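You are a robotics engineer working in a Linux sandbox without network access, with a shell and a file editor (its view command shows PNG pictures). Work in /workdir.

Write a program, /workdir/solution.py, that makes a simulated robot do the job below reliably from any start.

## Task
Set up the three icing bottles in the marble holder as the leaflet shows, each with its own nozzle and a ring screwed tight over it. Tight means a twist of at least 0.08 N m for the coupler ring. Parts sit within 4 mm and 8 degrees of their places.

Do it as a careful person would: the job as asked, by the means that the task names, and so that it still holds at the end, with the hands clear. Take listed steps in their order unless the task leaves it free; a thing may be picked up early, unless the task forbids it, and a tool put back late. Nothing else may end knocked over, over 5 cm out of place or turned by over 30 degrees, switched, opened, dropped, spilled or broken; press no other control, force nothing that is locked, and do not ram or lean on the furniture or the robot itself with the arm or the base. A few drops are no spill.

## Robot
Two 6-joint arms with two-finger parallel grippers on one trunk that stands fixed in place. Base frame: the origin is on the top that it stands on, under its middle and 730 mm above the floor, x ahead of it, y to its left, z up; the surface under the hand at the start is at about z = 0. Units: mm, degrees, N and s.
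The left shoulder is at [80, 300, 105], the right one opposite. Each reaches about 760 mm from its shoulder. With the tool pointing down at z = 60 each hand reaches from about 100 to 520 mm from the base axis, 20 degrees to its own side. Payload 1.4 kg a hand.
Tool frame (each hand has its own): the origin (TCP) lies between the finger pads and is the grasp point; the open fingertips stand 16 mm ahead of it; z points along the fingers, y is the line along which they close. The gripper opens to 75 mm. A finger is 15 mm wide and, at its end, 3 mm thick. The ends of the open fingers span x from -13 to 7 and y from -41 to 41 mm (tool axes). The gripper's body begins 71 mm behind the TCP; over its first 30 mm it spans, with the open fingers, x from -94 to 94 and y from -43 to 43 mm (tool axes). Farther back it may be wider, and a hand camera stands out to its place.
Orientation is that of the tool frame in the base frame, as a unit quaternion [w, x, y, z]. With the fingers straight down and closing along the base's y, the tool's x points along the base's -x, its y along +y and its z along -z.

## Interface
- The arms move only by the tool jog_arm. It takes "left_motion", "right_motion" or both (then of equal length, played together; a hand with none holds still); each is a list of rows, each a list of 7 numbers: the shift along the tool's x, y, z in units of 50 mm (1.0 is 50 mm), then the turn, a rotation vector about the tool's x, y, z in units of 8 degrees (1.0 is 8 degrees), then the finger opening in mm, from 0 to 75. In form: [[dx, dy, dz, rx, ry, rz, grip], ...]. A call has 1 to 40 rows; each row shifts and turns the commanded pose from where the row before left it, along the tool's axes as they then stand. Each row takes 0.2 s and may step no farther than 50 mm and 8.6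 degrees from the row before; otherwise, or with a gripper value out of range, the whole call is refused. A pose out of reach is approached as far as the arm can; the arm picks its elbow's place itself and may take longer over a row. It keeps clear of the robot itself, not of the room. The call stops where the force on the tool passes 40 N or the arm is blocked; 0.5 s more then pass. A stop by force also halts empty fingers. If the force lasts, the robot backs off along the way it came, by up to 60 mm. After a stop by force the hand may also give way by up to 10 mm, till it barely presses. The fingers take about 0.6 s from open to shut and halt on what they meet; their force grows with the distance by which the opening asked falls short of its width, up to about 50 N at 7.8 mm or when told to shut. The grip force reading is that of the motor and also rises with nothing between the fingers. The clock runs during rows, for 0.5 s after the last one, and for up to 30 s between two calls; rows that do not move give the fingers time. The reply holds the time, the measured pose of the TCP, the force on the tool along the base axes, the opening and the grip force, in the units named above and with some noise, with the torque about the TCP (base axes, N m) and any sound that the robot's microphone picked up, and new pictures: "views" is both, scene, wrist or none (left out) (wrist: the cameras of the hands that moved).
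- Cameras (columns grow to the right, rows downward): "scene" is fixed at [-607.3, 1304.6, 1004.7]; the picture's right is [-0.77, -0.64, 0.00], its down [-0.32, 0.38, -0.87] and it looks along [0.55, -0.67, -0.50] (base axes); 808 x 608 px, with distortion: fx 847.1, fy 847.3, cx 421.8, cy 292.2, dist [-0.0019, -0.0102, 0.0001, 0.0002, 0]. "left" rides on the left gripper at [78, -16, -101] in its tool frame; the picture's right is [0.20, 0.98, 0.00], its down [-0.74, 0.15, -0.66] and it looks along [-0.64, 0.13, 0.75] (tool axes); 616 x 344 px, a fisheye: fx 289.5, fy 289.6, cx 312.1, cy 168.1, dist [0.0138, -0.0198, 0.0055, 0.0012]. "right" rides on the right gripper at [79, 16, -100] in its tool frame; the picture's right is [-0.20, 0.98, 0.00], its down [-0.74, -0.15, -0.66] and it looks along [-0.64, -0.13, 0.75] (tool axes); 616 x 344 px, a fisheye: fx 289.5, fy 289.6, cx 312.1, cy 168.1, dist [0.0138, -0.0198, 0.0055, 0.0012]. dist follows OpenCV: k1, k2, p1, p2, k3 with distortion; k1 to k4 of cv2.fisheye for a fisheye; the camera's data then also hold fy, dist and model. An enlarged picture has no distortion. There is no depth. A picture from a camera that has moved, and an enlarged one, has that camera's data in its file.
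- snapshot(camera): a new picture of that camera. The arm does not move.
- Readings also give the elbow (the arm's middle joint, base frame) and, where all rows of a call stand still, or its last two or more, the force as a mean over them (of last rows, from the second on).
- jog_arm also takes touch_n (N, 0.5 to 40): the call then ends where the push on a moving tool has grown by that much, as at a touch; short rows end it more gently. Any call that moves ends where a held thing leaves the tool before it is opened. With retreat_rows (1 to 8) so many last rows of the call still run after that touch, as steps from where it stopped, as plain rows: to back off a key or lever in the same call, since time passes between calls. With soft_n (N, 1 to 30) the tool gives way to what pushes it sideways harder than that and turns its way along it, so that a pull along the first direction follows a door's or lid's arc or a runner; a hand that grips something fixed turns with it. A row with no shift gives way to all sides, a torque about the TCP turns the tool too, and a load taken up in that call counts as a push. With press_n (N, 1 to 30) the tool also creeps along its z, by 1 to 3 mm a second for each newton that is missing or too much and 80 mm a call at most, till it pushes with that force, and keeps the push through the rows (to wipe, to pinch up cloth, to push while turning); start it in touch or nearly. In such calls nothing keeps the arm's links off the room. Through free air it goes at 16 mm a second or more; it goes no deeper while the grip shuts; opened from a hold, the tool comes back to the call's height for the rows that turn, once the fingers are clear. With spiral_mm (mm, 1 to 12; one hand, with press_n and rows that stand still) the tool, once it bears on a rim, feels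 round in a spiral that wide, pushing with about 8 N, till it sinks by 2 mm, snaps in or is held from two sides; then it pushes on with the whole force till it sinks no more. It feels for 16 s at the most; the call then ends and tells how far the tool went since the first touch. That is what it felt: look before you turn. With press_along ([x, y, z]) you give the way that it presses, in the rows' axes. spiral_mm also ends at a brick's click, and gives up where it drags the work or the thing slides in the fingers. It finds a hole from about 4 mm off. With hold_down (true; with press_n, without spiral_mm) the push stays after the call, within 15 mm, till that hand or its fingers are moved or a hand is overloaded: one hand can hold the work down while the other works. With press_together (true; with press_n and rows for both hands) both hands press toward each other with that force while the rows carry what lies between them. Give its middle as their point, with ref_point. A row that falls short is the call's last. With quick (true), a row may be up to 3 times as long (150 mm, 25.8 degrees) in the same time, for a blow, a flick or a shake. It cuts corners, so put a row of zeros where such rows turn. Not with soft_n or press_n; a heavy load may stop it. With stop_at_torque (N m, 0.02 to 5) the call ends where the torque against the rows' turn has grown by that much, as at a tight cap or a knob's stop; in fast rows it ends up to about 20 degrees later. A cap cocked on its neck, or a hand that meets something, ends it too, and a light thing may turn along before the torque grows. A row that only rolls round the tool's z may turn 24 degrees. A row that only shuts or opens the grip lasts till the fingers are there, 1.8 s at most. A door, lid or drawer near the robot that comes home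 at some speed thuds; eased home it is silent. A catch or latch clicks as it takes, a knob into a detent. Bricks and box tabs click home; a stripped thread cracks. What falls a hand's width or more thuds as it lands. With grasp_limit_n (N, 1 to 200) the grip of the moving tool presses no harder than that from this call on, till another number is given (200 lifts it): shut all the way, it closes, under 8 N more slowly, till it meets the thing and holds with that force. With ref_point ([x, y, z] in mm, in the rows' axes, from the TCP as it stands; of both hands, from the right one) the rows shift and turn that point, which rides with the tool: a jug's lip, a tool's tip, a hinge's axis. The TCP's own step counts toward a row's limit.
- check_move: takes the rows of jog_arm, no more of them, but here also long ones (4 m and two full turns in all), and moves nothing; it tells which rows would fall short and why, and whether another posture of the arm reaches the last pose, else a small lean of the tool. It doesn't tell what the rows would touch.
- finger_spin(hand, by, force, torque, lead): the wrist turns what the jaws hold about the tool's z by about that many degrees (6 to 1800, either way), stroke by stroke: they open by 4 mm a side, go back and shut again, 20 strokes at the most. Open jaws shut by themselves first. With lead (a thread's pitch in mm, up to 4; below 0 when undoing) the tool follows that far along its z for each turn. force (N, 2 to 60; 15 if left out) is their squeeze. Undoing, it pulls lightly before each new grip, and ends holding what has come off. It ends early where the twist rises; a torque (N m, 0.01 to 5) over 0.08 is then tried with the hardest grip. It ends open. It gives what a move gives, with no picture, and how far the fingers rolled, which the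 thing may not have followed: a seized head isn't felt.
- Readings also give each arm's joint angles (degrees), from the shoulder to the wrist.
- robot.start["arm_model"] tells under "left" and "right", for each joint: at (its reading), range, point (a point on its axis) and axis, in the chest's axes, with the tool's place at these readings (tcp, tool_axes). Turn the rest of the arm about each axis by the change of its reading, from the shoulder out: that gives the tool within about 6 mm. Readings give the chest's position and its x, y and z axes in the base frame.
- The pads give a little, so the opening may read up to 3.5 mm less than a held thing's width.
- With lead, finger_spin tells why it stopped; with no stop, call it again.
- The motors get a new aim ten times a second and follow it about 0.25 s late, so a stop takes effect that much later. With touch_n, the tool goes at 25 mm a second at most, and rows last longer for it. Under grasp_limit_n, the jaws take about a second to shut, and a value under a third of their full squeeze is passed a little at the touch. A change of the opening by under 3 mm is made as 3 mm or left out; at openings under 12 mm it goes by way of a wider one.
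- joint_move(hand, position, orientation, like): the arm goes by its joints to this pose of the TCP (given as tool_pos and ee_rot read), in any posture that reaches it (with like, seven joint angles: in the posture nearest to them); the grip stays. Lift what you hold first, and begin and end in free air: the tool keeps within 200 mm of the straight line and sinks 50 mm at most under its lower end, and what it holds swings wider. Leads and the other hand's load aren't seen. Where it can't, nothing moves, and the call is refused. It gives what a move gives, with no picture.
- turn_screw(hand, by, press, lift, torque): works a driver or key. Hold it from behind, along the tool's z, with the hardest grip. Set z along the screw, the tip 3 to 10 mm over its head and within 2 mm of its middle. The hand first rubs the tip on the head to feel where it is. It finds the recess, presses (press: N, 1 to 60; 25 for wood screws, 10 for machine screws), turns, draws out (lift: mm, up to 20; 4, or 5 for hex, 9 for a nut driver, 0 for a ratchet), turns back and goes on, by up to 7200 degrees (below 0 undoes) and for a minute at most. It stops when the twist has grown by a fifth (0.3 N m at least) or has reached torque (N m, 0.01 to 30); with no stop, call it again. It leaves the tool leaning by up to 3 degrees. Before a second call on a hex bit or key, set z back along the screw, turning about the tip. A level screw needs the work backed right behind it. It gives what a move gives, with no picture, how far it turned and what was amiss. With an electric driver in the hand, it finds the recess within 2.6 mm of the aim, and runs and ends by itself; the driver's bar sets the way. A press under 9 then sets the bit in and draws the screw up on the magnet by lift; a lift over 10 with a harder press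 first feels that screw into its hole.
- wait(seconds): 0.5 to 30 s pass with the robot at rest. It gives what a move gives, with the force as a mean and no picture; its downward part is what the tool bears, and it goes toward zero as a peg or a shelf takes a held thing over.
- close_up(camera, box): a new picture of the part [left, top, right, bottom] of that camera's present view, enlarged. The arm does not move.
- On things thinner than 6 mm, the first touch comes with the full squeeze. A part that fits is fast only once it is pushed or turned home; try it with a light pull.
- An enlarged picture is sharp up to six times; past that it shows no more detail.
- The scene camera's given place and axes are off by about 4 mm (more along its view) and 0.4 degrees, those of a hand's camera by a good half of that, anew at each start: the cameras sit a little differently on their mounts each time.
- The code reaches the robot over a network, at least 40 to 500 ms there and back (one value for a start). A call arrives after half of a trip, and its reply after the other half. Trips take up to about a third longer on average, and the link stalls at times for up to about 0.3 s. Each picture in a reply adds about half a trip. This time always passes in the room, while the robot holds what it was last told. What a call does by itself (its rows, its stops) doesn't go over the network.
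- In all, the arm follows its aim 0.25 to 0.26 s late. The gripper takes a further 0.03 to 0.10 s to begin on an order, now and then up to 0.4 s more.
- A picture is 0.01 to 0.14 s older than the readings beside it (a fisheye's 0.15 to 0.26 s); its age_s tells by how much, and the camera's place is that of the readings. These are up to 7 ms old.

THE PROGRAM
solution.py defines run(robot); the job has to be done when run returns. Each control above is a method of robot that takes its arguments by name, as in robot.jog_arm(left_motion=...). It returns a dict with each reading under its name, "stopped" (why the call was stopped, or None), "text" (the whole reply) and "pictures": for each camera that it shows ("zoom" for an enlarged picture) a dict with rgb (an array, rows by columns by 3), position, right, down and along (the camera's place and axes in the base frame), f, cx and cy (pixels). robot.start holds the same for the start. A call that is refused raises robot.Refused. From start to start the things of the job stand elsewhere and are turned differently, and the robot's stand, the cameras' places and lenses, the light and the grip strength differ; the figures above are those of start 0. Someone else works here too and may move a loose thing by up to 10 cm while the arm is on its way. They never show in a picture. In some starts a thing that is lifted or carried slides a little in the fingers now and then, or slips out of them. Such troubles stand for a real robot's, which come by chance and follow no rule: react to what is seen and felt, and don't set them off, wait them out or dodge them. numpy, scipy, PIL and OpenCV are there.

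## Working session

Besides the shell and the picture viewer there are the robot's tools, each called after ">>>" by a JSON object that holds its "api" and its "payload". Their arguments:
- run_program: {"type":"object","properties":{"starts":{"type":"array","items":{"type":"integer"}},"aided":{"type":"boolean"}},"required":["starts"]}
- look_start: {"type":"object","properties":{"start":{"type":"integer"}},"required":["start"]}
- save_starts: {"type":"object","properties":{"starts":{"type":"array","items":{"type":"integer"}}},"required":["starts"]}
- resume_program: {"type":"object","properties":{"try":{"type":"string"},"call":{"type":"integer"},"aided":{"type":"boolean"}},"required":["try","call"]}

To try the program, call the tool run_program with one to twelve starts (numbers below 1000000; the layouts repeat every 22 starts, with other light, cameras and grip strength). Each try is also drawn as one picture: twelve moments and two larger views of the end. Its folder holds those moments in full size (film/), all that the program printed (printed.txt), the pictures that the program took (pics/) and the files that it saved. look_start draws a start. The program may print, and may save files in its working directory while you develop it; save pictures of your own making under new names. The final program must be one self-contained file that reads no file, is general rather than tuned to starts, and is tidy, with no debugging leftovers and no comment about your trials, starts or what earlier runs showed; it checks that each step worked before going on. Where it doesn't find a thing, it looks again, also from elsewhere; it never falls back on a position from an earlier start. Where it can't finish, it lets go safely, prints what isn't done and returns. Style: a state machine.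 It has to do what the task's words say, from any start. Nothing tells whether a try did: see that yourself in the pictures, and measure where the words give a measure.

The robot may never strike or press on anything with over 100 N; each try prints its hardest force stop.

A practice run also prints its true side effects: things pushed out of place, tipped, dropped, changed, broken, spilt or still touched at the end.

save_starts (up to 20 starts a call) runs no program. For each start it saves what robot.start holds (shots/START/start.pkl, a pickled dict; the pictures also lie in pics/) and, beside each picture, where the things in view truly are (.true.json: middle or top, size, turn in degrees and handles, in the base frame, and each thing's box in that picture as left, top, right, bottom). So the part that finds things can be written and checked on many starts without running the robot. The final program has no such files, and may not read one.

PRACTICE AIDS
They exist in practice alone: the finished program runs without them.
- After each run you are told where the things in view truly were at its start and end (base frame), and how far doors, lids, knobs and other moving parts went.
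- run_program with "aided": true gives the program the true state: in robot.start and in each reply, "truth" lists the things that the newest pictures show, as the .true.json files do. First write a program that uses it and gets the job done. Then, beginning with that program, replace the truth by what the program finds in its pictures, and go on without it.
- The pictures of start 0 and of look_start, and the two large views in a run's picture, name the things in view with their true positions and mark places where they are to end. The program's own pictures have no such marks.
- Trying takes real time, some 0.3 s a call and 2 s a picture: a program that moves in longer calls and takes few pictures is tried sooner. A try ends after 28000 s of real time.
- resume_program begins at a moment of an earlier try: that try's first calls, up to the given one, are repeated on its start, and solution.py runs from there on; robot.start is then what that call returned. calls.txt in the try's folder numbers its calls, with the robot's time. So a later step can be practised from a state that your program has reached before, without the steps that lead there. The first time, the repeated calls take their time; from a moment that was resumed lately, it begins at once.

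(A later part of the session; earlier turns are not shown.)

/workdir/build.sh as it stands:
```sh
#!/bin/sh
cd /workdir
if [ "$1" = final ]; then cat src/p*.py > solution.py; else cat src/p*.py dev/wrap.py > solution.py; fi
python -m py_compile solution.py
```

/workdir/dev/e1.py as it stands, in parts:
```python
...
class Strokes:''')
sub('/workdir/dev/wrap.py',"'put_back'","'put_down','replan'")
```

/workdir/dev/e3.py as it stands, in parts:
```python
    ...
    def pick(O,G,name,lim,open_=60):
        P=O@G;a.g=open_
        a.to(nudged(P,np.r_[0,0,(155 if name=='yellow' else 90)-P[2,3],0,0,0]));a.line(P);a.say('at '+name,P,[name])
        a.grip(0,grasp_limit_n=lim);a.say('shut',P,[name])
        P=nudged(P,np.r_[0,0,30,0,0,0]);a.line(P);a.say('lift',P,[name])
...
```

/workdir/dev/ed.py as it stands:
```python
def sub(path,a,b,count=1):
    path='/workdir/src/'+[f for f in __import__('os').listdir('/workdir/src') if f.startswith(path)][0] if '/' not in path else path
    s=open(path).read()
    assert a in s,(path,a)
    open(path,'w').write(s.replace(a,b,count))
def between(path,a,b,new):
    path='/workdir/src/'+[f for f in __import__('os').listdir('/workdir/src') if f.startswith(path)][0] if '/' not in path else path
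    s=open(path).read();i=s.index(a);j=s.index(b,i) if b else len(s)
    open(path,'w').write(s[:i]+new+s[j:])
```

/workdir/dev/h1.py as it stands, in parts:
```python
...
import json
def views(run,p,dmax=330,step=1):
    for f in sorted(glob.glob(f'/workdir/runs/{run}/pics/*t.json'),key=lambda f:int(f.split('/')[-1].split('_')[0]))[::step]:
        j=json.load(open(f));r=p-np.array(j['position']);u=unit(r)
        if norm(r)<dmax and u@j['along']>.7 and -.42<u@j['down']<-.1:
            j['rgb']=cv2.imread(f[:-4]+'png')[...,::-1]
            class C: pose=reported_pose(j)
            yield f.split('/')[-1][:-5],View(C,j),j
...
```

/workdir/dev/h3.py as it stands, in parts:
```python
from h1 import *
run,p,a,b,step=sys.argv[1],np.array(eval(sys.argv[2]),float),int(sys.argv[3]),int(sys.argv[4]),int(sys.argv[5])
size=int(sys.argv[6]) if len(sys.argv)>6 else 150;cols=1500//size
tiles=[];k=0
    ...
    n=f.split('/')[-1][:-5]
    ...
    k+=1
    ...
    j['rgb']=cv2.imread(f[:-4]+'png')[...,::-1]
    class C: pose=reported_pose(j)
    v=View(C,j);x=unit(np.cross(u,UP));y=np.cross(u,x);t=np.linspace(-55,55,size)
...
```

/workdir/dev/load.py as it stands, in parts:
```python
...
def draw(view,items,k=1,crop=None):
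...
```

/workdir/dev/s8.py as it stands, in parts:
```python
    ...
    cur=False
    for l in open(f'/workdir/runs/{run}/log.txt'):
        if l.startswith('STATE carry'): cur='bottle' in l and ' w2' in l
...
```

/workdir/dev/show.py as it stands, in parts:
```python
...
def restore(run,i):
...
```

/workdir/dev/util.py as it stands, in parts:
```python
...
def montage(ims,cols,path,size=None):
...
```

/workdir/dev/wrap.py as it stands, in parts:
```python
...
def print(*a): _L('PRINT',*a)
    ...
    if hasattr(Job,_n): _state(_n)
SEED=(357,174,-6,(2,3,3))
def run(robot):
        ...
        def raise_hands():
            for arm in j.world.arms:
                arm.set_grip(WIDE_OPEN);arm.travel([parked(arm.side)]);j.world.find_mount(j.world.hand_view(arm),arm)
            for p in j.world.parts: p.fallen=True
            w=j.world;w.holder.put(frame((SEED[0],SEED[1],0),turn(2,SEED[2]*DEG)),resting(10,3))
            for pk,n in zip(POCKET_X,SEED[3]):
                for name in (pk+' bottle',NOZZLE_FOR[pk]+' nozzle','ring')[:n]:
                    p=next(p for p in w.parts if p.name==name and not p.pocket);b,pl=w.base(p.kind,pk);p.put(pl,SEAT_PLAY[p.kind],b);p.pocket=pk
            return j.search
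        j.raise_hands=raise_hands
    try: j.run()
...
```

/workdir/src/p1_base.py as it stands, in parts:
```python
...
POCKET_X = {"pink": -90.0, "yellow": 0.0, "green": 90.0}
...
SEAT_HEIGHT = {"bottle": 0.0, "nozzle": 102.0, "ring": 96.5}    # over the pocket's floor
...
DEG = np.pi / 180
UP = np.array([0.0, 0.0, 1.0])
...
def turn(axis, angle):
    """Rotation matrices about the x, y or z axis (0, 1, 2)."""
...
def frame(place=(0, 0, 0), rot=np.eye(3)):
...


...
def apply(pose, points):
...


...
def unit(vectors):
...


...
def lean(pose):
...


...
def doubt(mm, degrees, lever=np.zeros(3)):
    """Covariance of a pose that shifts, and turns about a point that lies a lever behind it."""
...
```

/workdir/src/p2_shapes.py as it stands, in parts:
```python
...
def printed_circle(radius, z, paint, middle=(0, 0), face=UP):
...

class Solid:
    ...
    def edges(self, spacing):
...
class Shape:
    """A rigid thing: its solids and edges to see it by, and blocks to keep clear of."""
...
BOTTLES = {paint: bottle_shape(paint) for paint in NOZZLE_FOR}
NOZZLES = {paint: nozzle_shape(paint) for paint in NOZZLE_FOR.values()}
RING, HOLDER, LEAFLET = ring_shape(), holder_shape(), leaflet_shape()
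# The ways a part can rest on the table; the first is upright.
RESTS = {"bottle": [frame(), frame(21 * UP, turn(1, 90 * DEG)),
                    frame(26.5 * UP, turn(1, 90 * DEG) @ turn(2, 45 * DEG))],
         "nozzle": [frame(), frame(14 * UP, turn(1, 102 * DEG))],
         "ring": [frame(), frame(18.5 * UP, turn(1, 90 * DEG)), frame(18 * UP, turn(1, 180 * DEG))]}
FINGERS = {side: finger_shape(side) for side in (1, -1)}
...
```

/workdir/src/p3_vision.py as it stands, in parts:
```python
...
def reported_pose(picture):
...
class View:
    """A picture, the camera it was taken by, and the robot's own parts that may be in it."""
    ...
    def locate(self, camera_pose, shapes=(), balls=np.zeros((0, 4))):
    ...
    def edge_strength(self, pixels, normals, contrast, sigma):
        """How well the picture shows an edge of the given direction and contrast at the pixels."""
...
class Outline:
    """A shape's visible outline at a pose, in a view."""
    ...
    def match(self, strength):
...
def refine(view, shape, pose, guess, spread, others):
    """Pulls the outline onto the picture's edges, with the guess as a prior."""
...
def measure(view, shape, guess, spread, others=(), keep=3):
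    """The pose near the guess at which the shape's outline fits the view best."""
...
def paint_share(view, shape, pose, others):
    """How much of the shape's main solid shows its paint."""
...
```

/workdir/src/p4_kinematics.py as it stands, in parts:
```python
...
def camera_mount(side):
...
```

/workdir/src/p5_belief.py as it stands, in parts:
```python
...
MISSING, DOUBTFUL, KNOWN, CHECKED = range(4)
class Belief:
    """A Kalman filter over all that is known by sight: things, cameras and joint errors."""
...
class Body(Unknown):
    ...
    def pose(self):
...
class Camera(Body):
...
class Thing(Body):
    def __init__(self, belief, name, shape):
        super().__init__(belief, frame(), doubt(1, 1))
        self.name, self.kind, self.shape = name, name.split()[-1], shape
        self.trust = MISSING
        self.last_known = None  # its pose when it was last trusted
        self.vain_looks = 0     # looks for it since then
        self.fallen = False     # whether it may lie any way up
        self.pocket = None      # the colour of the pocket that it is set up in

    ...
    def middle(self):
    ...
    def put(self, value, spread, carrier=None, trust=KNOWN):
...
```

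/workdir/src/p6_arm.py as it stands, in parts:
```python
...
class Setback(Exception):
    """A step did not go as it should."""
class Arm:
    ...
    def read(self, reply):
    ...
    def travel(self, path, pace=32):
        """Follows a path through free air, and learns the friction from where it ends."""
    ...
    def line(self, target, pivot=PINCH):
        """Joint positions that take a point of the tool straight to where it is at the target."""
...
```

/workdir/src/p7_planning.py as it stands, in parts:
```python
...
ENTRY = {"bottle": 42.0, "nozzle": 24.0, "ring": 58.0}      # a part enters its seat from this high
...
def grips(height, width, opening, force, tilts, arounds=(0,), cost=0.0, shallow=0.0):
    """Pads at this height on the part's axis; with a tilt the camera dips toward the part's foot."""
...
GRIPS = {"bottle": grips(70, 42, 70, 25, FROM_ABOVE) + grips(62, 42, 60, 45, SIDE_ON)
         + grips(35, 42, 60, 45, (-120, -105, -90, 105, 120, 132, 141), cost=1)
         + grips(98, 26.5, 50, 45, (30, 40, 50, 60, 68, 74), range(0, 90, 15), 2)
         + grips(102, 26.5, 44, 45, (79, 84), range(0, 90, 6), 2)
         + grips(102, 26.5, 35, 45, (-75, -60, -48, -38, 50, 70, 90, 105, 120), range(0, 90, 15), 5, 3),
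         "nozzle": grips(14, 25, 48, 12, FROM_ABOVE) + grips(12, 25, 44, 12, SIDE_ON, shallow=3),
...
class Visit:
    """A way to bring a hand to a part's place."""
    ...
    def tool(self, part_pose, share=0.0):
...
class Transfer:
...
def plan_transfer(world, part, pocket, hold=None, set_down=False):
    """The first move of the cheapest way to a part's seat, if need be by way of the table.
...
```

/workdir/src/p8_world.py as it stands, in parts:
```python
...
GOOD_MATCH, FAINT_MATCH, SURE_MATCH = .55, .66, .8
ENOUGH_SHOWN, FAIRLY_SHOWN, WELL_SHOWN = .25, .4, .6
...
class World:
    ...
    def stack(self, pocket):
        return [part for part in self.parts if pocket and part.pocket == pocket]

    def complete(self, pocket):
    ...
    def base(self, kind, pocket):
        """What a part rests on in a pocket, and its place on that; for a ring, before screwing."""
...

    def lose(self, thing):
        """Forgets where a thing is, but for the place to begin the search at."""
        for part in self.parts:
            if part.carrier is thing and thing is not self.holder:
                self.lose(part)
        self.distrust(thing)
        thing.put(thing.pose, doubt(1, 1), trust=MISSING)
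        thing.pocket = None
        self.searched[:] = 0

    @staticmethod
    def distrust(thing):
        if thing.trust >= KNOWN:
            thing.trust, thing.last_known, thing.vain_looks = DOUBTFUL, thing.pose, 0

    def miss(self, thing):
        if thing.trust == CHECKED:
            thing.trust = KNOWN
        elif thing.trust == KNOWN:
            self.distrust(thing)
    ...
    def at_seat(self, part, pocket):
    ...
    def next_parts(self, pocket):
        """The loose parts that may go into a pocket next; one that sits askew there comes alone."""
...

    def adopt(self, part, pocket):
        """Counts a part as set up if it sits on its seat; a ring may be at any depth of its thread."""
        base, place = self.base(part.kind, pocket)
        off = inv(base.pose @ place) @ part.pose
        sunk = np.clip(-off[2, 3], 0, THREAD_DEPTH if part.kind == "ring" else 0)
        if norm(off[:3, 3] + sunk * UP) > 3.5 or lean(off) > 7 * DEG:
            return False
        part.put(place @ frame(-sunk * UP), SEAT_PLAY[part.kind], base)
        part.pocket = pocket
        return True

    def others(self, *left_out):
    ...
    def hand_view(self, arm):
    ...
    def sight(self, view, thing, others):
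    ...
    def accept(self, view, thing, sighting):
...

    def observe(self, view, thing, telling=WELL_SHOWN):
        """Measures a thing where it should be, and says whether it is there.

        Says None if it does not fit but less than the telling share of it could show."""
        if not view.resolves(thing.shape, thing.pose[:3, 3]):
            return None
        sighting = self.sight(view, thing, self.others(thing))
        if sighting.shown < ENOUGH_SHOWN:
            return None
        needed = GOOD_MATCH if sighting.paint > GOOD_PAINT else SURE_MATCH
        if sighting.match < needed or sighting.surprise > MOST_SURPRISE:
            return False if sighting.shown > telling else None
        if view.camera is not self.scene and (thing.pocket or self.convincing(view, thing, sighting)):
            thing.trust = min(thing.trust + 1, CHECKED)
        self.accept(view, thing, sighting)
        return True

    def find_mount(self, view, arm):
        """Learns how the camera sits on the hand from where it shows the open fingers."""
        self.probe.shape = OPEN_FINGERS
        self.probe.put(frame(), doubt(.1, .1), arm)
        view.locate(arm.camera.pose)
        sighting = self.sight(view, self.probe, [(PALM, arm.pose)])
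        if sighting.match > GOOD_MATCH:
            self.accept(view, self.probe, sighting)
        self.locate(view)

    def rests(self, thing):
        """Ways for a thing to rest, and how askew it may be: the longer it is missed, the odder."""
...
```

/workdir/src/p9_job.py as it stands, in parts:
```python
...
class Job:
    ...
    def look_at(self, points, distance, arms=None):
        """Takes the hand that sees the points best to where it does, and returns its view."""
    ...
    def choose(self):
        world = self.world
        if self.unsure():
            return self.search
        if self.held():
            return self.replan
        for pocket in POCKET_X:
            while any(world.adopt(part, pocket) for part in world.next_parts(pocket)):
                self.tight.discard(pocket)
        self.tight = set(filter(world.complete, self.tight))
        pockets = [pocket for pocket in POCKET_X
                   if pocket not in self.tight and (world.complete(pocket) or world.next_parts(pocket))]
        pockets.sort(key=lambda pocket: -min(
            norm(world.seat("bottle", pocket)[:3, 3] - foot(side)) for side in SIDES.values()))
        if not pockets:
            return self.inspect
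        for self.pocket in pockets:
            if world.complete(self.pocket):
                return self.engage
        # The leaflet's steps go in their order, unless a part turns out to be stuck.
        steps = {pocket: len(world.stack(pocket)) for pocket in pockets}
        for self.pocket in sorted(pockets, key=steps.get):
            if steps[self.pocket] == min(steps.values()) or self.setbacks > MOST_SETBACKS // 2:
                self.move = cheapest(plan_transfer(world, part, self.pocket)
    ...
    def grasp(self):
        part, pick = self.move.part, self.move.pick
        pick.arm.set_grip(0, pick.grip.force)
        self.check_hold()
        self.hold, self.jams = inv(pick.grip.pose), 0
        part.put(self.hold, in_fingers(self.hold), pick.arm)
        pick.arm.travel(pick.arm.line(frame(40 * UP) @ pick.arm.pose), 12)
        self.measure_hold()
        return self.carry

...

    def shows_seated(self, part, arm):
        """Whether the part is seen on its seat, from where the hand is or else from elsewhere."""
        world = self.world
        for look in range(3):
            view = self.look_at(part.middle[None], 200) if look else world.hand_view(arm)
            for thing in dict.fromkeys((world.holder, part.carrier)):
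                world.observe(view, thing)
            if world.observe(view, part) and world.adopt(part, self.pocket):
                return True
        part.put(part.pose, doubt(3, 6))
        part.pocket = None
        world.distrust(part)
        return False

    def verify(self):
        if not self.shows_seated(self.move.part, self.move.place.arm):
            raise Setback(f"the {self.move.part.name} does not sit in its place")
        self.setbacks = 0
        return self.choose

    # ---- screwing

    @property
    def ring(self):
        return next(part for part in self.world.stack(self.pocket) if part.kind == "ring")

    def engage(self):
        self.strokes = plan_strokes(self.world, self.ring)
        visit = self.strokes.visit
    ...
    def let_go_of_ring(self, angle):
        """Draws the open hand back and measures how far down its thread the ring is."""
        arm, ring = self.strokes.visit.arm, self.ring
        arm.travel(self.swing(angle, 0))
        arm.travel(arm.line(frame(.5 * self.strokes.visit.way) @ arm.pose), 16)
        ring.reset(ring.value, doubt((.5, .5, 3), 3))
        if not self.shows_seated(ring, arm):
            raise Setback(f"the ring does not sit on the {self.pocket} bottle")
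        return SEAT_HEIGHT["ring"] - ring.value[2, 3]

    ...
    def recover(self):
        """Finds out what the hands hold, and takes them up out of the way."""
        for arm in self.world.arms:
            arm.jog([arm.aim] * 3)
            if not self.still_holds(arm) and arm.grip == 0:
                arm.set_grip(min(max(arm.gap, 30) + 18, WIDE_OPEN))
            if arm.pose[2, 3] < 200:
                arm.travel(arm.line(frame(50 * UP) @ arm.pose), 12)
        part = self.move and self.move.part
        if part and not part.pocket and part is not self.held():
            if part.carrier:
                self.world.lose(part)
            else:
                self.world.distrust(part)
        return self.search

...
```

View /workdir/out/a.png

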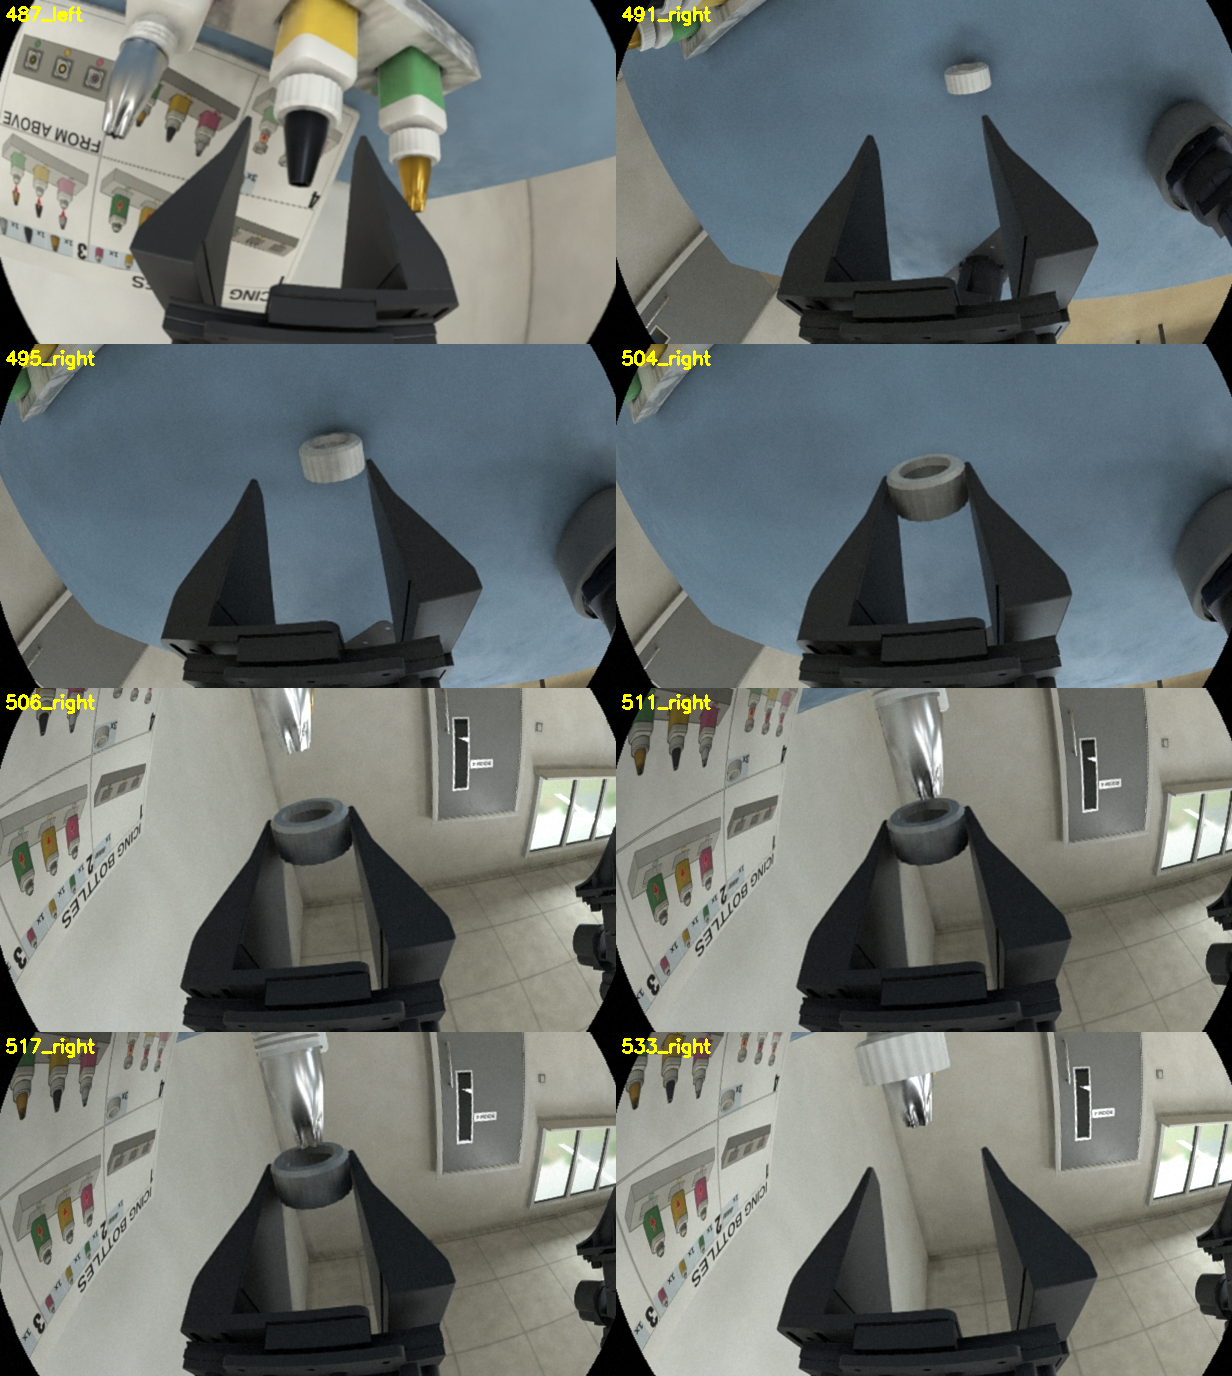

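```bash
cd /workdir/dev; export OMP_NUM_THREADS=1; ls -d ../runs/*/views | wc -l; ls -d ../runs/*/views | cut -d/ -f3 | tr '\n' ' '; grep -l "pkl" *.py | tr '\n' ' '; nproc; df -h /workdir | tail -1; grep -h "OBS ring" ../runs/*/log.txt | grep -o "lean [0-9]*/[0-9.None]*" | awk -F'[ /]' '{a=int(($2+45)/90); b=($3=="None")?0:int(($3+45)/90); c[a" "b]++} END{for(k in c) print k,c[k]}'
```

```text
112
010_start34 011_start34 012_start0 012_start11 012_start2 012_start3 012_start7 012_start9 014_start0 014_start3 014_start7 014_start9 015_start1 015_start15 015_start2 015_start3 017_start15 017_start21 017_start3 017_start34 018_start15 018_start21 018_start34 018_start4 018_start5 018_start6 019_start10 019_start12 019_start13 019_start14 019_start16 019_start8 020_start11 020_start16 020_start17 020_start18 020_start19 020_start20 020_start44 020_start8 023_start45 023_start46 023_start47 023_start48 023_start49 023_start50 023_start51 023_start52 023_start53 023_start54 023_start55 023_start56 024_start57 024_start58 024_start59 024_start60 024_start61 024_start62 024_start63 024_start64 024_start65 024_start66 024_start67 024_start68 025_start64 026_start64 026_start69 026_start70 026_start71 026_start72 026_start73 027_start64 028_start74 028_start75 028_start76 028_start77 028_start78 028_start79 028_start80 028_start81 028_start82 028_start83 028_start84 028_start85 029_start84 029_start86 029_start87 029_start88 029_start89 029_start90 029_start91 029_start92 029_start93 029_start94 029_start95 029_start96 030_start100 030_start101 030_start88 030_start97 030_start98 030_start99 033_start103 033_start107 033_start109 033_start110 033_start117 033_start119 034_start103 036_start127 040_start127 041_start127 c1.py c2.py c3.py c6.py e2.py exp.py fitshape.py g1.py g2.py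 g3.py g4.py g5.py g8.py g9.py h2.py pr.py pr2.py s3.py s6.py show.py t4.py t5.py util.py wrap.py xarm.py 1
/dev/vda        252G   13G   69G  16% /
1 0 89
1 1 1
0 0 7017
```

```bash
cd /workdir/dev; export OMP_NUM_THREADS=1; cat show.py | head -40; grep -c "OBS ring.*lean [4-9][0-9]/\|OBS ring.*lean 1[0-9][0-9]/" ../runs/*/log.txt | grep -v ":0"; python - <<'EOF'
import pickle
d=pickle.load(open('/workdir/runs/030_start100/views/050.pkl','rb'))
print([t for t in d['truth'] if 'ring' in t['name']][:1], d['state'], len(d['truth']))
EOF
grep -h "OBS ring.*lean [4-9][0-9]/\|OBS ring.*lean 1[0-9][0-9]/" ../runs/*/log.txt | awk 'NR%6==0' | cut -c1-110
```

```text
from load import *
def restore(run,i):
    d=pickle.load(open(f'/workdir/runs/{run}/views/{i:03d}.pkl','rb'))
    w=World(Fake(start(0)));A={a.name:a for a in w.arms+w.things}
    n=min(len(d['spread']),len(w.belief.spread));w.belief.spread[:n,:n]=d['spread'][:n,:n]
    for u,v in zip(w.belief.unknowns,d['values']): u.value=v
    for t,(f,p,c,fa) in zip(w.things,d['things']): t.trust,t.pocket,t.carrier,t.fallen=f,p,A.get(c),fa
    for a,(q,g) in zip(w.arms,d['arms']): a.reading=q;a.reply=dict(a.reply);a.reply[a.name+'_finger_gap']=g
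    p=d['pic'];p['rgb']=cv2.imdecode(p['rgb'],1)
    v=w.locate(View(w.scene if d['cam']=='scene' else A[d['cam']].camera,p,d['lens'],d['scale']))
    return w,v,d
def picture(run,i,plain=False,k=1):
    w,v,d=restore(run,i)
    if not plain:
        for t in w.things:
            if t.found: w.observe(v,t)
    im=draw(v,[] if plain else [(t.shape,t.pose,w.others(t),(255,0,0)) for t in w.things if t.found],k)
    cv2.putText(im,f"{i} {d['state']}",(4,16),0,.55,(255,255,0),2);return im
if __name__=='__main__':
    a=sys.argv[1:];plain='-p' in a;a=[x for x in a if x!='-p'];ims=[]
    for x in a:
        if '_' in x: run=x
        else: ims.append(picture(run,int(x),plain,2 if len(a)==2 else 1))
    if len(ims)==1: montage(ims,1,'a.png')
    else: montage(ims,2 if len(ims)<7 else 3,'a.png',(616,344) if len(ims)<7 else (462,258))
../runs/017_start15/log.txt:51
../runs/017_start21/log.txt:39
[{'name': 'coupler ring', 'centre': [468.0, -189.0, 9.0], 'size': [36.0, 36.0, 18.0], 'yaw': 87.0, 'tilt': 0, 'foot_top_z': [0.0, 18.0]}] approach 11
    OBS ring T False m0.19 s0.61 p0.00 z3.9 d284 [-33.7 -41.2 -62. ] y0 lean 89/8
    OBS ring T False m0.49 s0.91 p1.00 z3.5 d239 [-35.1 -40.1 -61.1] y0 lean 88/8
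    OBS ring T None m0.31 s0.27 p0.58 z3.1 d1136 [  1.  -11.1 -62.4] y0 lean 90/8
    OBS ring T False m0.23 s1.00 p0.46 z3.2 d354 [-23.5  44.7 -59.7] y0 lean 83/8
    OBS ring T None m0.44 s0.24 p0.66 z2.9 d329 [-40.4   1.1 -53.7] y0 lean 91/0
    OBS ring T None m0.41 s0.51 p0.95 z4.6 d274 [-118.4  -53.6  -62.1] y0 lean 89/8
    OBS ring T True m0.61 s0.82 p0.95 z2.9 d263 [-130.9  -16.9  -61.1] y0 lean 93/8
    OBS ring T False m0.45 s0.68 p1.00 z2.6 d1144 [ 20.3  44.1 -68.5] y0 lean 87/8
    OBS ring T None m0.20 s0.34 p0.01 z2.6 d278 [ 19.4 -33.8 -52.5] y0 lean 91/0
    OBS ring T False m0.26 s0.97 p0.59 z2.4 d270 [ 26.   36.5 -63.3] y0 lean 100/9
    OBS ring T True m0.62 s0.91 p1.00 z4.0 d253 [-37.9 -37.8 -53.1] y0 lean 100/0
    OBS ring T False m0.24 s1.00 p0.31 z1.0 d230 [-40.5 -39.8 -60.2] y0 lean 84/9
    OBS ring T False m0.27 s1.00 p0.80 z2.1 d285 [-46.   16.8 -62.7] y0 lean 96/9
    OBS ring T False m0.19 s0.65 p0.00 z0.9 d235 [-23.6 -87.9 -90.9] y0 lean 92/0
    OBS ring T False m0.46 s0.89 p1.00 z5.3 d238 [ 33.1  44.4 -61.8] y0 lean 90/9
```

```bash
cd /workdir/dev; export OMP_NUM_THREADS=1; cat > k1.py <<'EOF'
from show import *
import re
FLIP=RESTS['ring'][2]
def rim(v,pose,others,r):
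    best=None
    for z,face in ((18,1),(0,-1)):
        if (unit(v.eye-apply(pose,z*UP))@pose[:3,2])*face>0:
            sh=Shape([RING.solids[0]],[(0,printed_circle(r,z,'black',face=face*UP))]);n=len(RING.solids[0].edges(2.0));sh.edges=sh.edges[n:];sh.owner=sh.owner[n:]
            o=Outline(v,sh,pose,others)
            if o.count>8: return o.weight@v.edge_strength(o.pixels[:,None],o.normals,o.contrast,0)[:,0]/o.weight.sum()
    return 0
def both(v,pose,others):
    sp=doubt(1.5,4);return [refine(v,RING,p,p,sp,others) for p in (pose,pose@FLIP)]
if __name__=='__main__':
  rows=[]
  for run in sorted(glob.glob('/workdir/runs/0[23][89034]_*/views'))[::2]:
    run=run.split('/')[-2];ids=[]
    for l in open(f'/workdir/runs/{run}/log.txt'):
        m=re.match(r'\s+VIEW (\d+) call \d+ (\w+)',l)
        if m: i,c=int(m.group(1)),m.group(2)
        if re.match(r'\s+OBS ring [TH] True',l) and c!='scene': ids.append(i)
    for i in sorted(set(ids))[::5]:
        w,v,d=restore(run,i)
        for t in w.parts:
            if t.kind=='ring' and t.found and not t.pocket and w.observe(v,t):
                a,b=both(v,t.pose,w.others(t));el=np.arcsin(unit(v.eye-apply(t.pose,18*UP))@t.pose[:3,2])/DEG
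                rows.append((int(run[:3]),int(run[9:]),i,isinstance(t.carrier,Arm)+2*isinstance(t.carrier,Thing),norm(v.eye-t.middle),el,a.shown,a.match,b.match))
  R=np.array(rows);np.save('k1.npy',R)
  for k in range(3):
    for lo,hi in ((0,160),(160,240),(240,320),(320,600)):
        s=R[(R[:,3]==k)&(R[:,4]>=lo)&(R[:,4]<hi)]
        if len(s): print(k,lo,len(s),'diff q',np.quantile(s[:,7]-s[:,8],(0,.05,.25,.5,.75,1)),'el',np.quantile(s[:,5],(0,.5,1)))
EOF
time python k1.py
```

```text
0 160 25 diff q [0.08 0.1  0.11 0.15 0.18 0.21] el [21.37 39.85 44.49]
0 240 71 diff q [0.04 0.11 0.17 0.19 0.24 0.43] el [23.89 44.88 80.3 ]
0 320 84 diff q [-0.    0.04  0.1   0.14  0.19  0.4 ] el [11.26 40.47 79.92]
1 0 75 diff q [-0.06  0.03  0.08  0.15  0.32  0.4 ] el [ 1.53 22.05 33.53]
2 160 16 diff q [0.06 0.11 0.17 0.19 0.24 0.26] el [34.28 46.43 50.31]
2 240 1 diff q [0.06 0.06 0.06 0.06 0.06 0.06] el [55.08 55.08 55.08]
real	0m34.938s
user	0m33.684s
sys	0m0.897s
```

```bash
cd /workdir/dev; export OMP_NUM_THREADS=1; sed -i 's/class C: pose=reported_pose(j)/C=cam(j,f)/' h1.py h3.py; python - <<'EOF'
s=open('h1.py').read()
s=s.replace("def views(","_c={}\ndef cam(j,f):\n    c=_c.setdefault((f.split('/')[-3],f[-8:]),Camera(Belief(),frame(),doubt(1,1)));c.value=reported_pose(j);return c\ndef pic(run,n):\n    f=f'/workdir/runs/{run}/pics/{n}.json';j=json.load(open(f));j['rgb']=cv2.imread(f[:-4]+'png')[...,::-1];return View(cam(j,f),j)\ndef views(",1)
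open('h1.py','w').write(s)
EOF
python h1.py | cut -c1-80
cat > k2.py <<'EOF'
from h1 import *
FLIP=RESTS['ring'][2]
def both(v,pose,others):
    sp=doubt(1.5,4);return [refine(v,RING,p,p,sp,others) for p in (pose,pose@FLIP)]
tiles=[]
for n,v,j in views('043_start151',np.array([446,34,125.])):
    if not 535<int(n.split('_')[0])<720: continue
    B=frame((446,34,10),turn(2,45*DEG));N=B@frame(102*UP);R=B@frame(106*UP)@FLIP
    s=measure(v,BOTTLES['pink'],B,doubt(12,3),[(RING,R)]);B=s.pose;N=B@frame(102*UP);R=B@frame(106*UP)@FLIP
    o=[(BOTTLES['pink'],B),(NOZZLES['silver'],N)]
    r=measure(v,RING,R,doubt(3,5),o);a,b=both(v,r.pose,o)
    print(n,'bottle %.2f'%s.match,'inv %.2f up %.2f shown %.2f'%(a.match,b.match,a.shown),apply(inv(B)@a.pose,RING.middle),'lean %.0f'%(lean(inv(B)@a.pose)/DEG))
    tiles.append(draw(v,[(RING,a.pose,o,(255,0,0))],3,200))
for n in '504_right 506_right 511_right 517_right'.split():
    v=pic('043_start151',n);tool=v.pose@inv(camera_mount(-1));best=[]
    v.locate(v.pose,[(sh,tool@frame((0,way*18,0))) for way,sh in FINGERS.items()])
    for t in range(-60,91,15):
        g=tool@inv(grips(11,0,0,0,(t,))[0].pose);r=measure(v,RING,g,doubt(4,6));best.append((r.match,t,r))
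    m,t,r=max(best,key=lambda x:x[0]);a,b=both(v,r.pose,[])
    print(n,t,'believed %.2f flipped %.2f shown %.2f'%(a.match,b.match,a.shown));tiles.append(draw(v,[(RING,b.pose,[],(255,0,0))],2,200))
montage(tiles[-21:],7,'a.png')
EOF
python k2.py
```

```text
023_left black m0.89 p0.94 t1.00 silver m0.68 p1.00 t1.00 bluish 0.00 [-0.15  0.
392_left black m0.86 p1.00 t1.00 silver m0.65 p1.00 t1.00 bluish 0.00 [-0.15  0.
406_right black m0.97 p1.00 t1.00 silver m0.81 p0.99 t0.91 bluish 0.00 [-0.15  0
425_right black m0.88 p1.00 t0.98 silver m0.68 p1.00 t1.00 bluish 0.00 [-0.15  0
499_right black m0.98 p1.00 t0.99 silver m0.76 p1.00 t1.00 bluish 0.00 [-0.15  0
533_right black m0.81 p1.00 t0.98 silver m0.72 p1.00 t1.00 bluish 0.00 [-0.15  0
572_left black m0.82 p0.77 t0.85 silver m0.82 p1.00 t1.00 bluish 0.00 [-0.15  0.
595_right black m0.72 p0.83 t1.00 silver m0.54 p0.97 t1.00 bluish 0.00 [-0.15  0
645_left black m0.69 p0.98 t1.00 silver m0.58 p1.00 t0.88 bluish 0.00 [-0.15  0.
773_right black m0.92 p0.98 t1.00 silver m0.79 p0.94 t1.00 bluish 0.00 [-0.15  0
789_left black m0.71 p0.80 t1.00 silver m0.63 p0.95 t1.00 bluish 0.00 [-0.15  0.
800_left black m0.90 p0.98 t1.00 silver m0.72 p1.00 t0.94 bluish 0.00 [-0.15  0.
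536_left bottle 0.71 inv 0.87 up 0.67 shown 0.95 [  0.16  -1.8  115.62] lean 179
542_left bottle 0.75 inv 0.84 up 0.61 shown 0.85 [  0.26  -0.52 114.92] lean 180
546_right bottle 0.83 inv 0.87 up 0.68 shown 0.86 [  0.4   -0.08 113.35] lean 179
549_left bottle 0.78 inv 0.90 up 0.74 shown 0.85 [ -0.41  -0.96 113.82] lean 180
560_right bottle 0.67 inv 0.87 up 0.73 shown 0.83 [  1.03   0.16 112.66] lean 178
612_left bottle 0.68 inv 0.82 up 0.59 shown 0.85 [ -0.33   0.42 113.54] lean 176
617_right bottle 0.93 inv 0.87 up 0.67 shown 0.91 [  1.32  -1.05 113.79] lean 179
622_left bottle 0.82 inv 0.92 up 0.83 shown 0.88 [  1.66  -1.14 114.57] lean 177
643_left bottle 0.88 inv 0.86 up 0.62 shown 0.75 [  0.78  -0.75 112.79] lean 178
645_left bottle 0.69 inv 0.89 up 0.66 shown 1.00 [ -0.29  -2.31 116.89] lean 178
666_left bottle 0.73 inv 0.89 up 0.79 shown 0.83 [  0.62  -1.01 113.1 ] lean 179
670_left bottle 0.86 inv 0.91 up 0.81 shown 0.81 [  0.71  -2.27 112.02] lean 179
679_left bottle 0.88 inv 0.35 up 0.29 shown 0.75 [ -6.86   1.95 109.15] lean 173
681_left bottle 0.93 inv 0.31 up 0.26 shown 0.70 [ -5.75  -3.15 113.73] lean 176
687_left bottle 0.87 inv 0.28 up 0.25 shown 0.66 [  7.01   1.6  117.53] lean 173
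691_left bottle 0.96 inv 0.34 up 0.32 shown 0.80 [  3.71   1.33 114.09] lean 165
693_left bottle 0.88 inv 0.25 up 0.30 shown 0.61 [  7.4   -0.01 114.57] lean 176
709_left bottle 0.78 inv 0.89 up 0.66 shown 0.82 [  0.16   0.43 114.15] lean 178
717_left bottle 0.90 inv 0.83 up 0.52 shown 0.83 [ -0.81  -0.08 112.95] lean 180
719_left bottle 0.75 inv 0.90 up 0.75 shown 0.88 [  0.77  -0.8  114.17] lean 177
504_right 75 believed 0.76 flipped 0.99 shown 0.77
506_right 60 believed 0.71 flipped 0.83 shown 0.90
511_right 75 believed 0.78 flipped 0.84 shown 0.76
517_right 75 believed 0.61 flipped 0.79 shown 0.80
```

View /workdir/out/a.png

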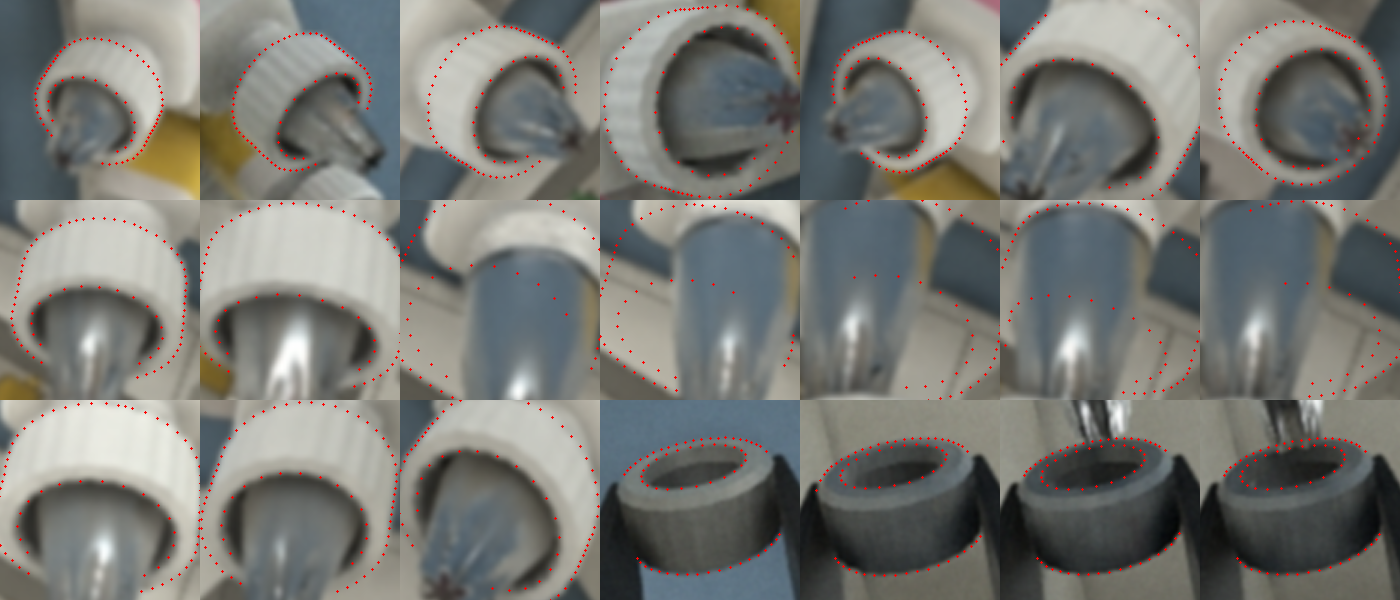

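```bash
cd /workdir/dev; export OMP_NUM_THREADS=1; cat > k3.py <<'EOF'
from show import *
import re
rows=[]
for run in sorted(glob.glob('/workdir/runs/0[23][3468903]_*/views')):
    run=run.split('/')[-2];ids=[];st=''
    for l in open(f'/workdir/runs/{run}/log.txt'):
        m=re.match(r'\s+VIEW (\d+) call \d+ (\w+)',l)
        if m: i,c=int(m.group(1)),m.group(2)
        if l.startswith('STATE'): st=l.split()[1]
        if re.match(r'\s+OBS ring [HP] True',l) and st in('verify','inspect'): ids.append(i)
    for i in sorted(set(ids)):
        w,v,d=restore(run,i);w.observe(v,w.holder)
        for t in w.parts:
            if t.kind=='ring' and isinstance(t.carrier,Thing) and (not t.pocket or d['state']=='inspect'):
                w.observe(v,t.carrier);w.observe(v,t)
                n=next((p for p in w.parts if p.kind=='nozzle' and p.carrier is t.carrier),None)
                if n:
                    s=w.sight(v,n,w.others(n));rows.append((n.name,d['state'],run,i,s.match,s.shown,s.paint,s.surprise))
pickle.dump(rows,open('k3.pkl','wb'))
for name in ('silver','gold','black'):
  for st in ('verify','inspect'):
    R=np.array([r[4:] for r in rows if r[0].startswith(name) and r[1]==st]);q=(0,.05,.25,.5,1)
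    print(name,st,len(R),'m',np.quantile(R[:,0],q),'s',np.quantile(R[:,1],q),'p',np.quantile(R[:,2],q))
EOF
time python k3.py
cat > k4.py <<'EOF'
from h1 import *
rows=[]
for n,v,j in views('043_start151',np.array([446,34,135.])):
    if not 900<int(n.split('_')[0]): continue
    B=frame((446,34,10),turn(2,45*DEG));best=[]
    for R in (frame((446,34,106)),frame((446,34,106))@RESTS['ring'][2]):
        best.append(measure(v,RING,R,doubt((10,10,8),2)))
    r=max(best,key=lambda s:s.match)
    if r.match<.7: continue
    B=frame(apply(r.pose,RING.middle)-105.5*UP,B[:3,:3]);N=B@frame(102*UP)
    o=[(BOTTLES['pink'],B),(RING,r.pose)]
    row=[]
    for k in NOZZLES:
        s=measure(v,NOZZLES[k],N,doubt(1.2,1.5),o);row+=[s.match,paint_share(v,NOZZLES[k],s.pose,o)]
    rows.append(row+[s.shown,norm(v.eye-N[:3,3])])
R=np.array(rows);print(len(R),list(NOZZLES));print(np.quantile(R,(0,.25,.5,.75,.9,.97,1),axis=0))
EOF
time python k4.py
```

```text
silver verify 75 m [0.43 0.69 0.76 0.82 0.97] s [0.4  0.44 0.47 0.47 0.49] p [0.99 1.   1.   1.   1.  ]
silver inspect 70 m [0.   0.56 0.76 0.86 1.  ] s [0.   0.48 0.56 0.57 0.6 ] p [0.86 1.   1.   1.   1.  ]
gold verify 72 m [0.83 0.93 0.97 1.   1.  ] s [0.44 0.46 0.47 0.47 0.5 ] p [0.88 1.   1.   1.   1.  ]
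gold inspect 70 m [0.   0.75 0.93 1.   1.  ] s [0.   0.21 0.56 0.57 0.59] p [0.79 0.94 0.99 1.   1.  ]
black verify 72 m [0.91 1.   1.   1.   1.  ] s [0.44 0.47 0.47 0.47 0.48] p [0.97 0.99 1.   1.   1.  ]
black inspect 70 m [0.57 0.8  1.   1.   1.  ] s [0.34 0.44 0.56 0.57 0.59] p [0.29 0.72 0.98 1.   1.  ]
58 ['silver', 'black', 'gold']
[[  0.17   0.78   0.09   0.     0.06   0.     0.41 139.22]
 [  0.3    0.92   0.23   0.     0.19   0.     0.48 165.77]
 [  0.34   1.     0.28   0.     0.23   0.     0.49 189.12]
 [  0.39   1.     0.32   0.     0.28   0.12   0.51 202.33]
 [  0.45   1.     0.36   0.03   0.32   0.19   0.52 261.09]
 [  0.54   1.     0.45   0.05   0.44   0.22   0.53 303.81]
 [  0.63   1.     0.65   0.13   0.49   0.26   0.56 321.13]]
real	1m42.706s
user	1m41.018s
sys	0m1.340s

real	0m13.643s
user	0m13.110s
sys	0m0.499s
```

```bash
cd /workdir/dev; export OMP_NUM_THREADS=1; python - <<'EOF'
import re,glob,numpy as np,collections
D=collections.defaultdict(list)
for f in glob.glob('/workdir/runs/0[23][3468903]_*/log.txt'):
    st=''
    for l in open(f):
        if l.startswith('STATE'): st=l.split()[1]
        m=re.match(r'\s+OBS (.*) ([HP]) (True|False) m([\d.]+)',l)
        if m and (st=='verify' and m.group(2)=='H' or st=='tighten' and m.group(1)=='ring'): D[st,m.group(1)].append(float(m.group(4)))
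for k,v in D.items(): print(k,len(v),np.quantile(v,(0,.02,.05,.25,.5)).round(2))
EOF
cat > e51.py <<'EOF'
from ed import *
sub('p2','''# The ways a part can rest''','''END_FOR_END = frame(18 * UP, turn(1, 180 * DEG))    # turns a ring over in its place
# The ways a part can rest''')
sub('p2','frame(18.5 * UP, turn(1, 90 * DEG)), frame(18 * UP, turn(1, 180 * DEG))]}','frame(18.5 * UP, turn(1, 90 * DEG)), END_FOR_END]}')
sub('p5','''        self.pocket = None ''','''        self.way_round = 0.0    # how much better it has fitted as believed than end for end
        self.pocket = None ''')
sub('p8','''        return [part for part in self.parts if pocket and part.pocket == pocket]
''','''        """What is set up in a pocket, in the order in which it went in."""
        return [part for kind in SEAT_HEIGHT for part in self.parts
                if pocket and (part.pocket, part.kind) == (pocket, kind)]
''')
between('p8','    def lose(self','    @staticmethod\n    def distrust','''    def unseat(self, part):
        """Counts a part as loose again, and all that was set up after it."""
        stack = self.stack(part.pocket) or [part]
        for loose in stack[stack.index(part):][::-1]:
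            loose.put(loose.pose, doubt(3, 6), trust=loose.trust)
            loose.pocket = None
            self.distrust(loose)

    def lose(self, thing):
        """Forgets where a thing is, but for the place to begin the search at."""
        for part in self.parts:
            if part.carrier is thing and thing is not self.holder:
                self.lose(part)
        self.unseat(thing)
        thing.trust, thing.way_round = MISSING, 0.0
        self.searched[:] = 0

''')
sub('p8','''    def adopt(self''','''    def strays(self, pocket):
        """The loose parts that sit in a pocket where they are not due."""
        return [part for part in self.parts if part.found and not part.pocket
                and self.at_seat(part, pocket) and part not in self.next_parts(pocket)]

    def adopt(self''')
sub('p8','def observe(self, view, thing, telling=WELL_SHOWN):','def observe(self, view, thing, telling=WELL_SHOWN, needed=GOOD_MATCH):')
sub('p8','needed = GOOD_MATCH if sighting.paint','needed = needed if sighting.paint')
sub('p8','''        self.accept(view, thing, sighting)
        return True
''','''        self.accept(view, thing, sighting)
        if view.camera is not self.scene and thing.kind == "ring" and not thing.pocket:
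            self.check_ends(view, thing)
        return True

    def check_ends(self, view, ring):
        """A ring looks much the same either way round, so the looks at it are weighed together."""
        believed, other = (refine(view, RING, pose, pose, doubt(1.5, 4), self.others(ring)).match
                           for pose in (ring.pose, ring.pose @ END_FOR_END))
        ring.way_round = min(ring.way_round + believed - other, .3)
        if ring.fallen and ring.way_round < -.04:
            ring.value, ring.way_round = ring.value @ END_FOR_END, -ring.way_round
            raise Setback("the ring is the other way round than it seemed")
''')
sub('p9','''        self.tight = set(filter(world.complete, self.tight))
''','''        self.tight = set(filter(world.complete, self.tight))
        for self.pocket in POCKET_X:
            for part in world.strays(self.pocket):
                self.move = plan_transfer(world, part, self.pocket, set_down=True)
                if np.isfinite(self.move.cost):
                    return self.approach
''')
sub('p9','''        pick.arm.travel(pick.arm.line(frame(40 * UP) @ pick.arm.pose), 12)
''','''        rise = ENTRY[part.kind] + 12 if self.world.at_seat(part, self.pocket) else 40
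        pick.arm.travel(pick.arm.line(frame(rise * UP) @ pick.arm.pose), 12)
''')
between('p9','    def shows_seated','    # ---- screwing','''    def check_seated(self, part, arm, needed=GOOD_MATCH):
        """The part has to show on its seat, from where the hand is or else from elsewhere."""
        world = self.world
        for look in range(4):
            view = self.look_at(part.middle[None], 200) if look else world.hand_view(arm)
            for thing in dict.fromkeys((world.holder, part.carrier)):
                world.observe(view, thing)
            if world.observe(view, part, needed=needed) and world.adopt(part, self.pocket):
                return
        world.unseat(part)
        raise Setback(f"the {part.name} does not sit in the {self.pocket} bottle's place")

    def verify(self):
        self.check_seated(self.move.part, self.move.place.arm)
        self.setbacks = 0
        return self.choose

''')
sub('p9','''        return next(part for part in self.world.stack(self.pocket) if part.kind == "ring")

    def engage(self):
''','''        return self.world.stack(self.pocket)[-1]

    def engage(self):
        """Makes sure that the nozzle is still under the ring, and brings the open hand round that."""
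        self.check_seated(self.world.stack(self.pocket)[1], self.move.place.arm, FAINT_MATCH)
''')
sub('p9','''        if not self.shows_seated(ring, arm):
            raise Setback(f"the ring does not sit on the {self.pocket} bottle")
''','''        self.check_seated(ring, arm)
''')
EOF
python e51.py; cd ..; ./build.sh; grep -n "shows_seated" src/*; awk 'length>110' src/*.py
```

```text
('verify', 'pink bottle') 73 [0.63 0.66 0.73 0.83 0.89]
('verify', 'yellow bottle') 73 [0.62 0.65 0.73 0.81 0.89]
('verify', 'green bottle') 73 [0.68 0.69 0.73 0.83 0.89]
('verify', 'silver nozzle') 74 [0.37 0.48 0.68 0.81 0.86]
('verify', 'black nozzle') 75 [0.73 0.8  0.9  0.94 0.95]
('verify', 'gold nozzle') 73 [0.82 0.87 0.9  0.92 0.94]
('verify', 'ring') 219 [0.64 0.84 0.87 0.92 0.96]
('tighten', 'ring') 218 [0.7  0.74 0.8  0.92 0.96]
```

```bash
cd /workdir/dev; export OMP_NUM_THREADS=1; grep -c "check_ends\|check_seated\|strays" ../src/p8_world.py ../src/p9_job.py; cat > e52.py <<'EOF'
from ed import *
sub('p9','''            if part.carrier:
                self.world.lose(part)
''','''            if part.carrier:
                self.world.unseat(part)
''')
sub('/workdir/dev/wrap.py','SEED=(357,174,-6,(2,3,3))','SEED=(513,95,45,(2,3,3),"onseat")')
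sub('/workdir/dev/wrap.py','''            return j.search
''','''            j.tight={'yellow','green'}
            p=next((p for p in w.parts if p.kind=='ring' and p.pocket in(None,'pink')));vis=Visit(0,w.arms[0],GRIPS['ring'][0],None,None);j.move=Transfer(0,p,vis,vis,frame());j.pocket='pink'
            if SEED[4]=='onseat':
                def cal(f=j.calibrate):
                    f();b,pl=w.base('ring','pink');p.put(pl,doubt(2,4),b);p.way_round=.3;return j.verify
                cal.__name__='calibrate';j.calibrate=cal
            return j.search
''')
EOF
python e52.py; cd ..; ./build.sh; head -3 runs/043_start151/calls.txt
```

```text
../src/p8_world.py:3
../src/p9_job.py:5
1 0.8 s jog_arm
2 4.4 s jog_arm
3 5.2 s jog_arm
```

>>> {"api": "resume_program", "payload": {"try": "043_start151", "call": 533, "aided": true}}

```text
start 151: the program ran to its end; ended at 2060 s after 292 calls; force stops 0; side effects: none; picture: runs/044_start151/film.png
truly, at the start (base frame, mm): marble bottle holder middle [513.0, 95.0, 19.0], turned 45.0 degrees; pink icing bottle middle [489.0, 358.0, 56.0], turned -101.0 degrees; silver star nozzle middle [289.0, -114.0, 21.0], turned -80.0 degrees; yellow icing bottle middle [535.0, 258.0, 56.0], turned -5.0 degrees; black round nozzle middle [379.0, 201.0, 21.0], turned 97.0 degrees; green icing bottle middle [784.0, 366.0, 56.0], turned -8.0 degrees; gold fluted nozzle middle [254.0, -178.0, 21.0], turned 99.0 degrees; coupler ring middle [239.0, -59.0, 9.0], turned -74.0 degrees; coupler ring middle [143.0, -140.0, 9.0], turned -8.0 degrees; coupler ring middle [232.0, 66.0, 9.0], turned -77.0 degrees; leaflet middle [610.0, -102.0, 133.0], turned -139.0 degrees
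truly, at the end (base frame, mm): marble bottle holder middle [513.0, 95.0, 19.0], turned 45.0 degrees; pink icing bottle middle [446.0, 34.0, 66.0], turned -138.0 degrees; silver star nozzle middle [446.0, 34.0, 133.0], turned -57.0 degrees; yellow icing bottle middle [510.0, 98.0, 66.0], turned -48.0 degrees; black round nozzle middle [510.0, 98.0, 133.0], turned 83.0 degrees; green icing bottle middle [573.0, 162.0, 66.0], turned -138.0 degrees; gold fluted nozzle middle [573.0, 162.0, 133.0], turned 162.0 degrees; coupler ring middle [573.0, 162.0, 109.0], turned -32.0 degrees; coupler ring middle [510.0, 98.0, 109.0], turned 27.0 degrees; coupler ring middle [446.0, 34.0, 109.0], turned -18.0 degrees
tight 3 setbacks 0
```

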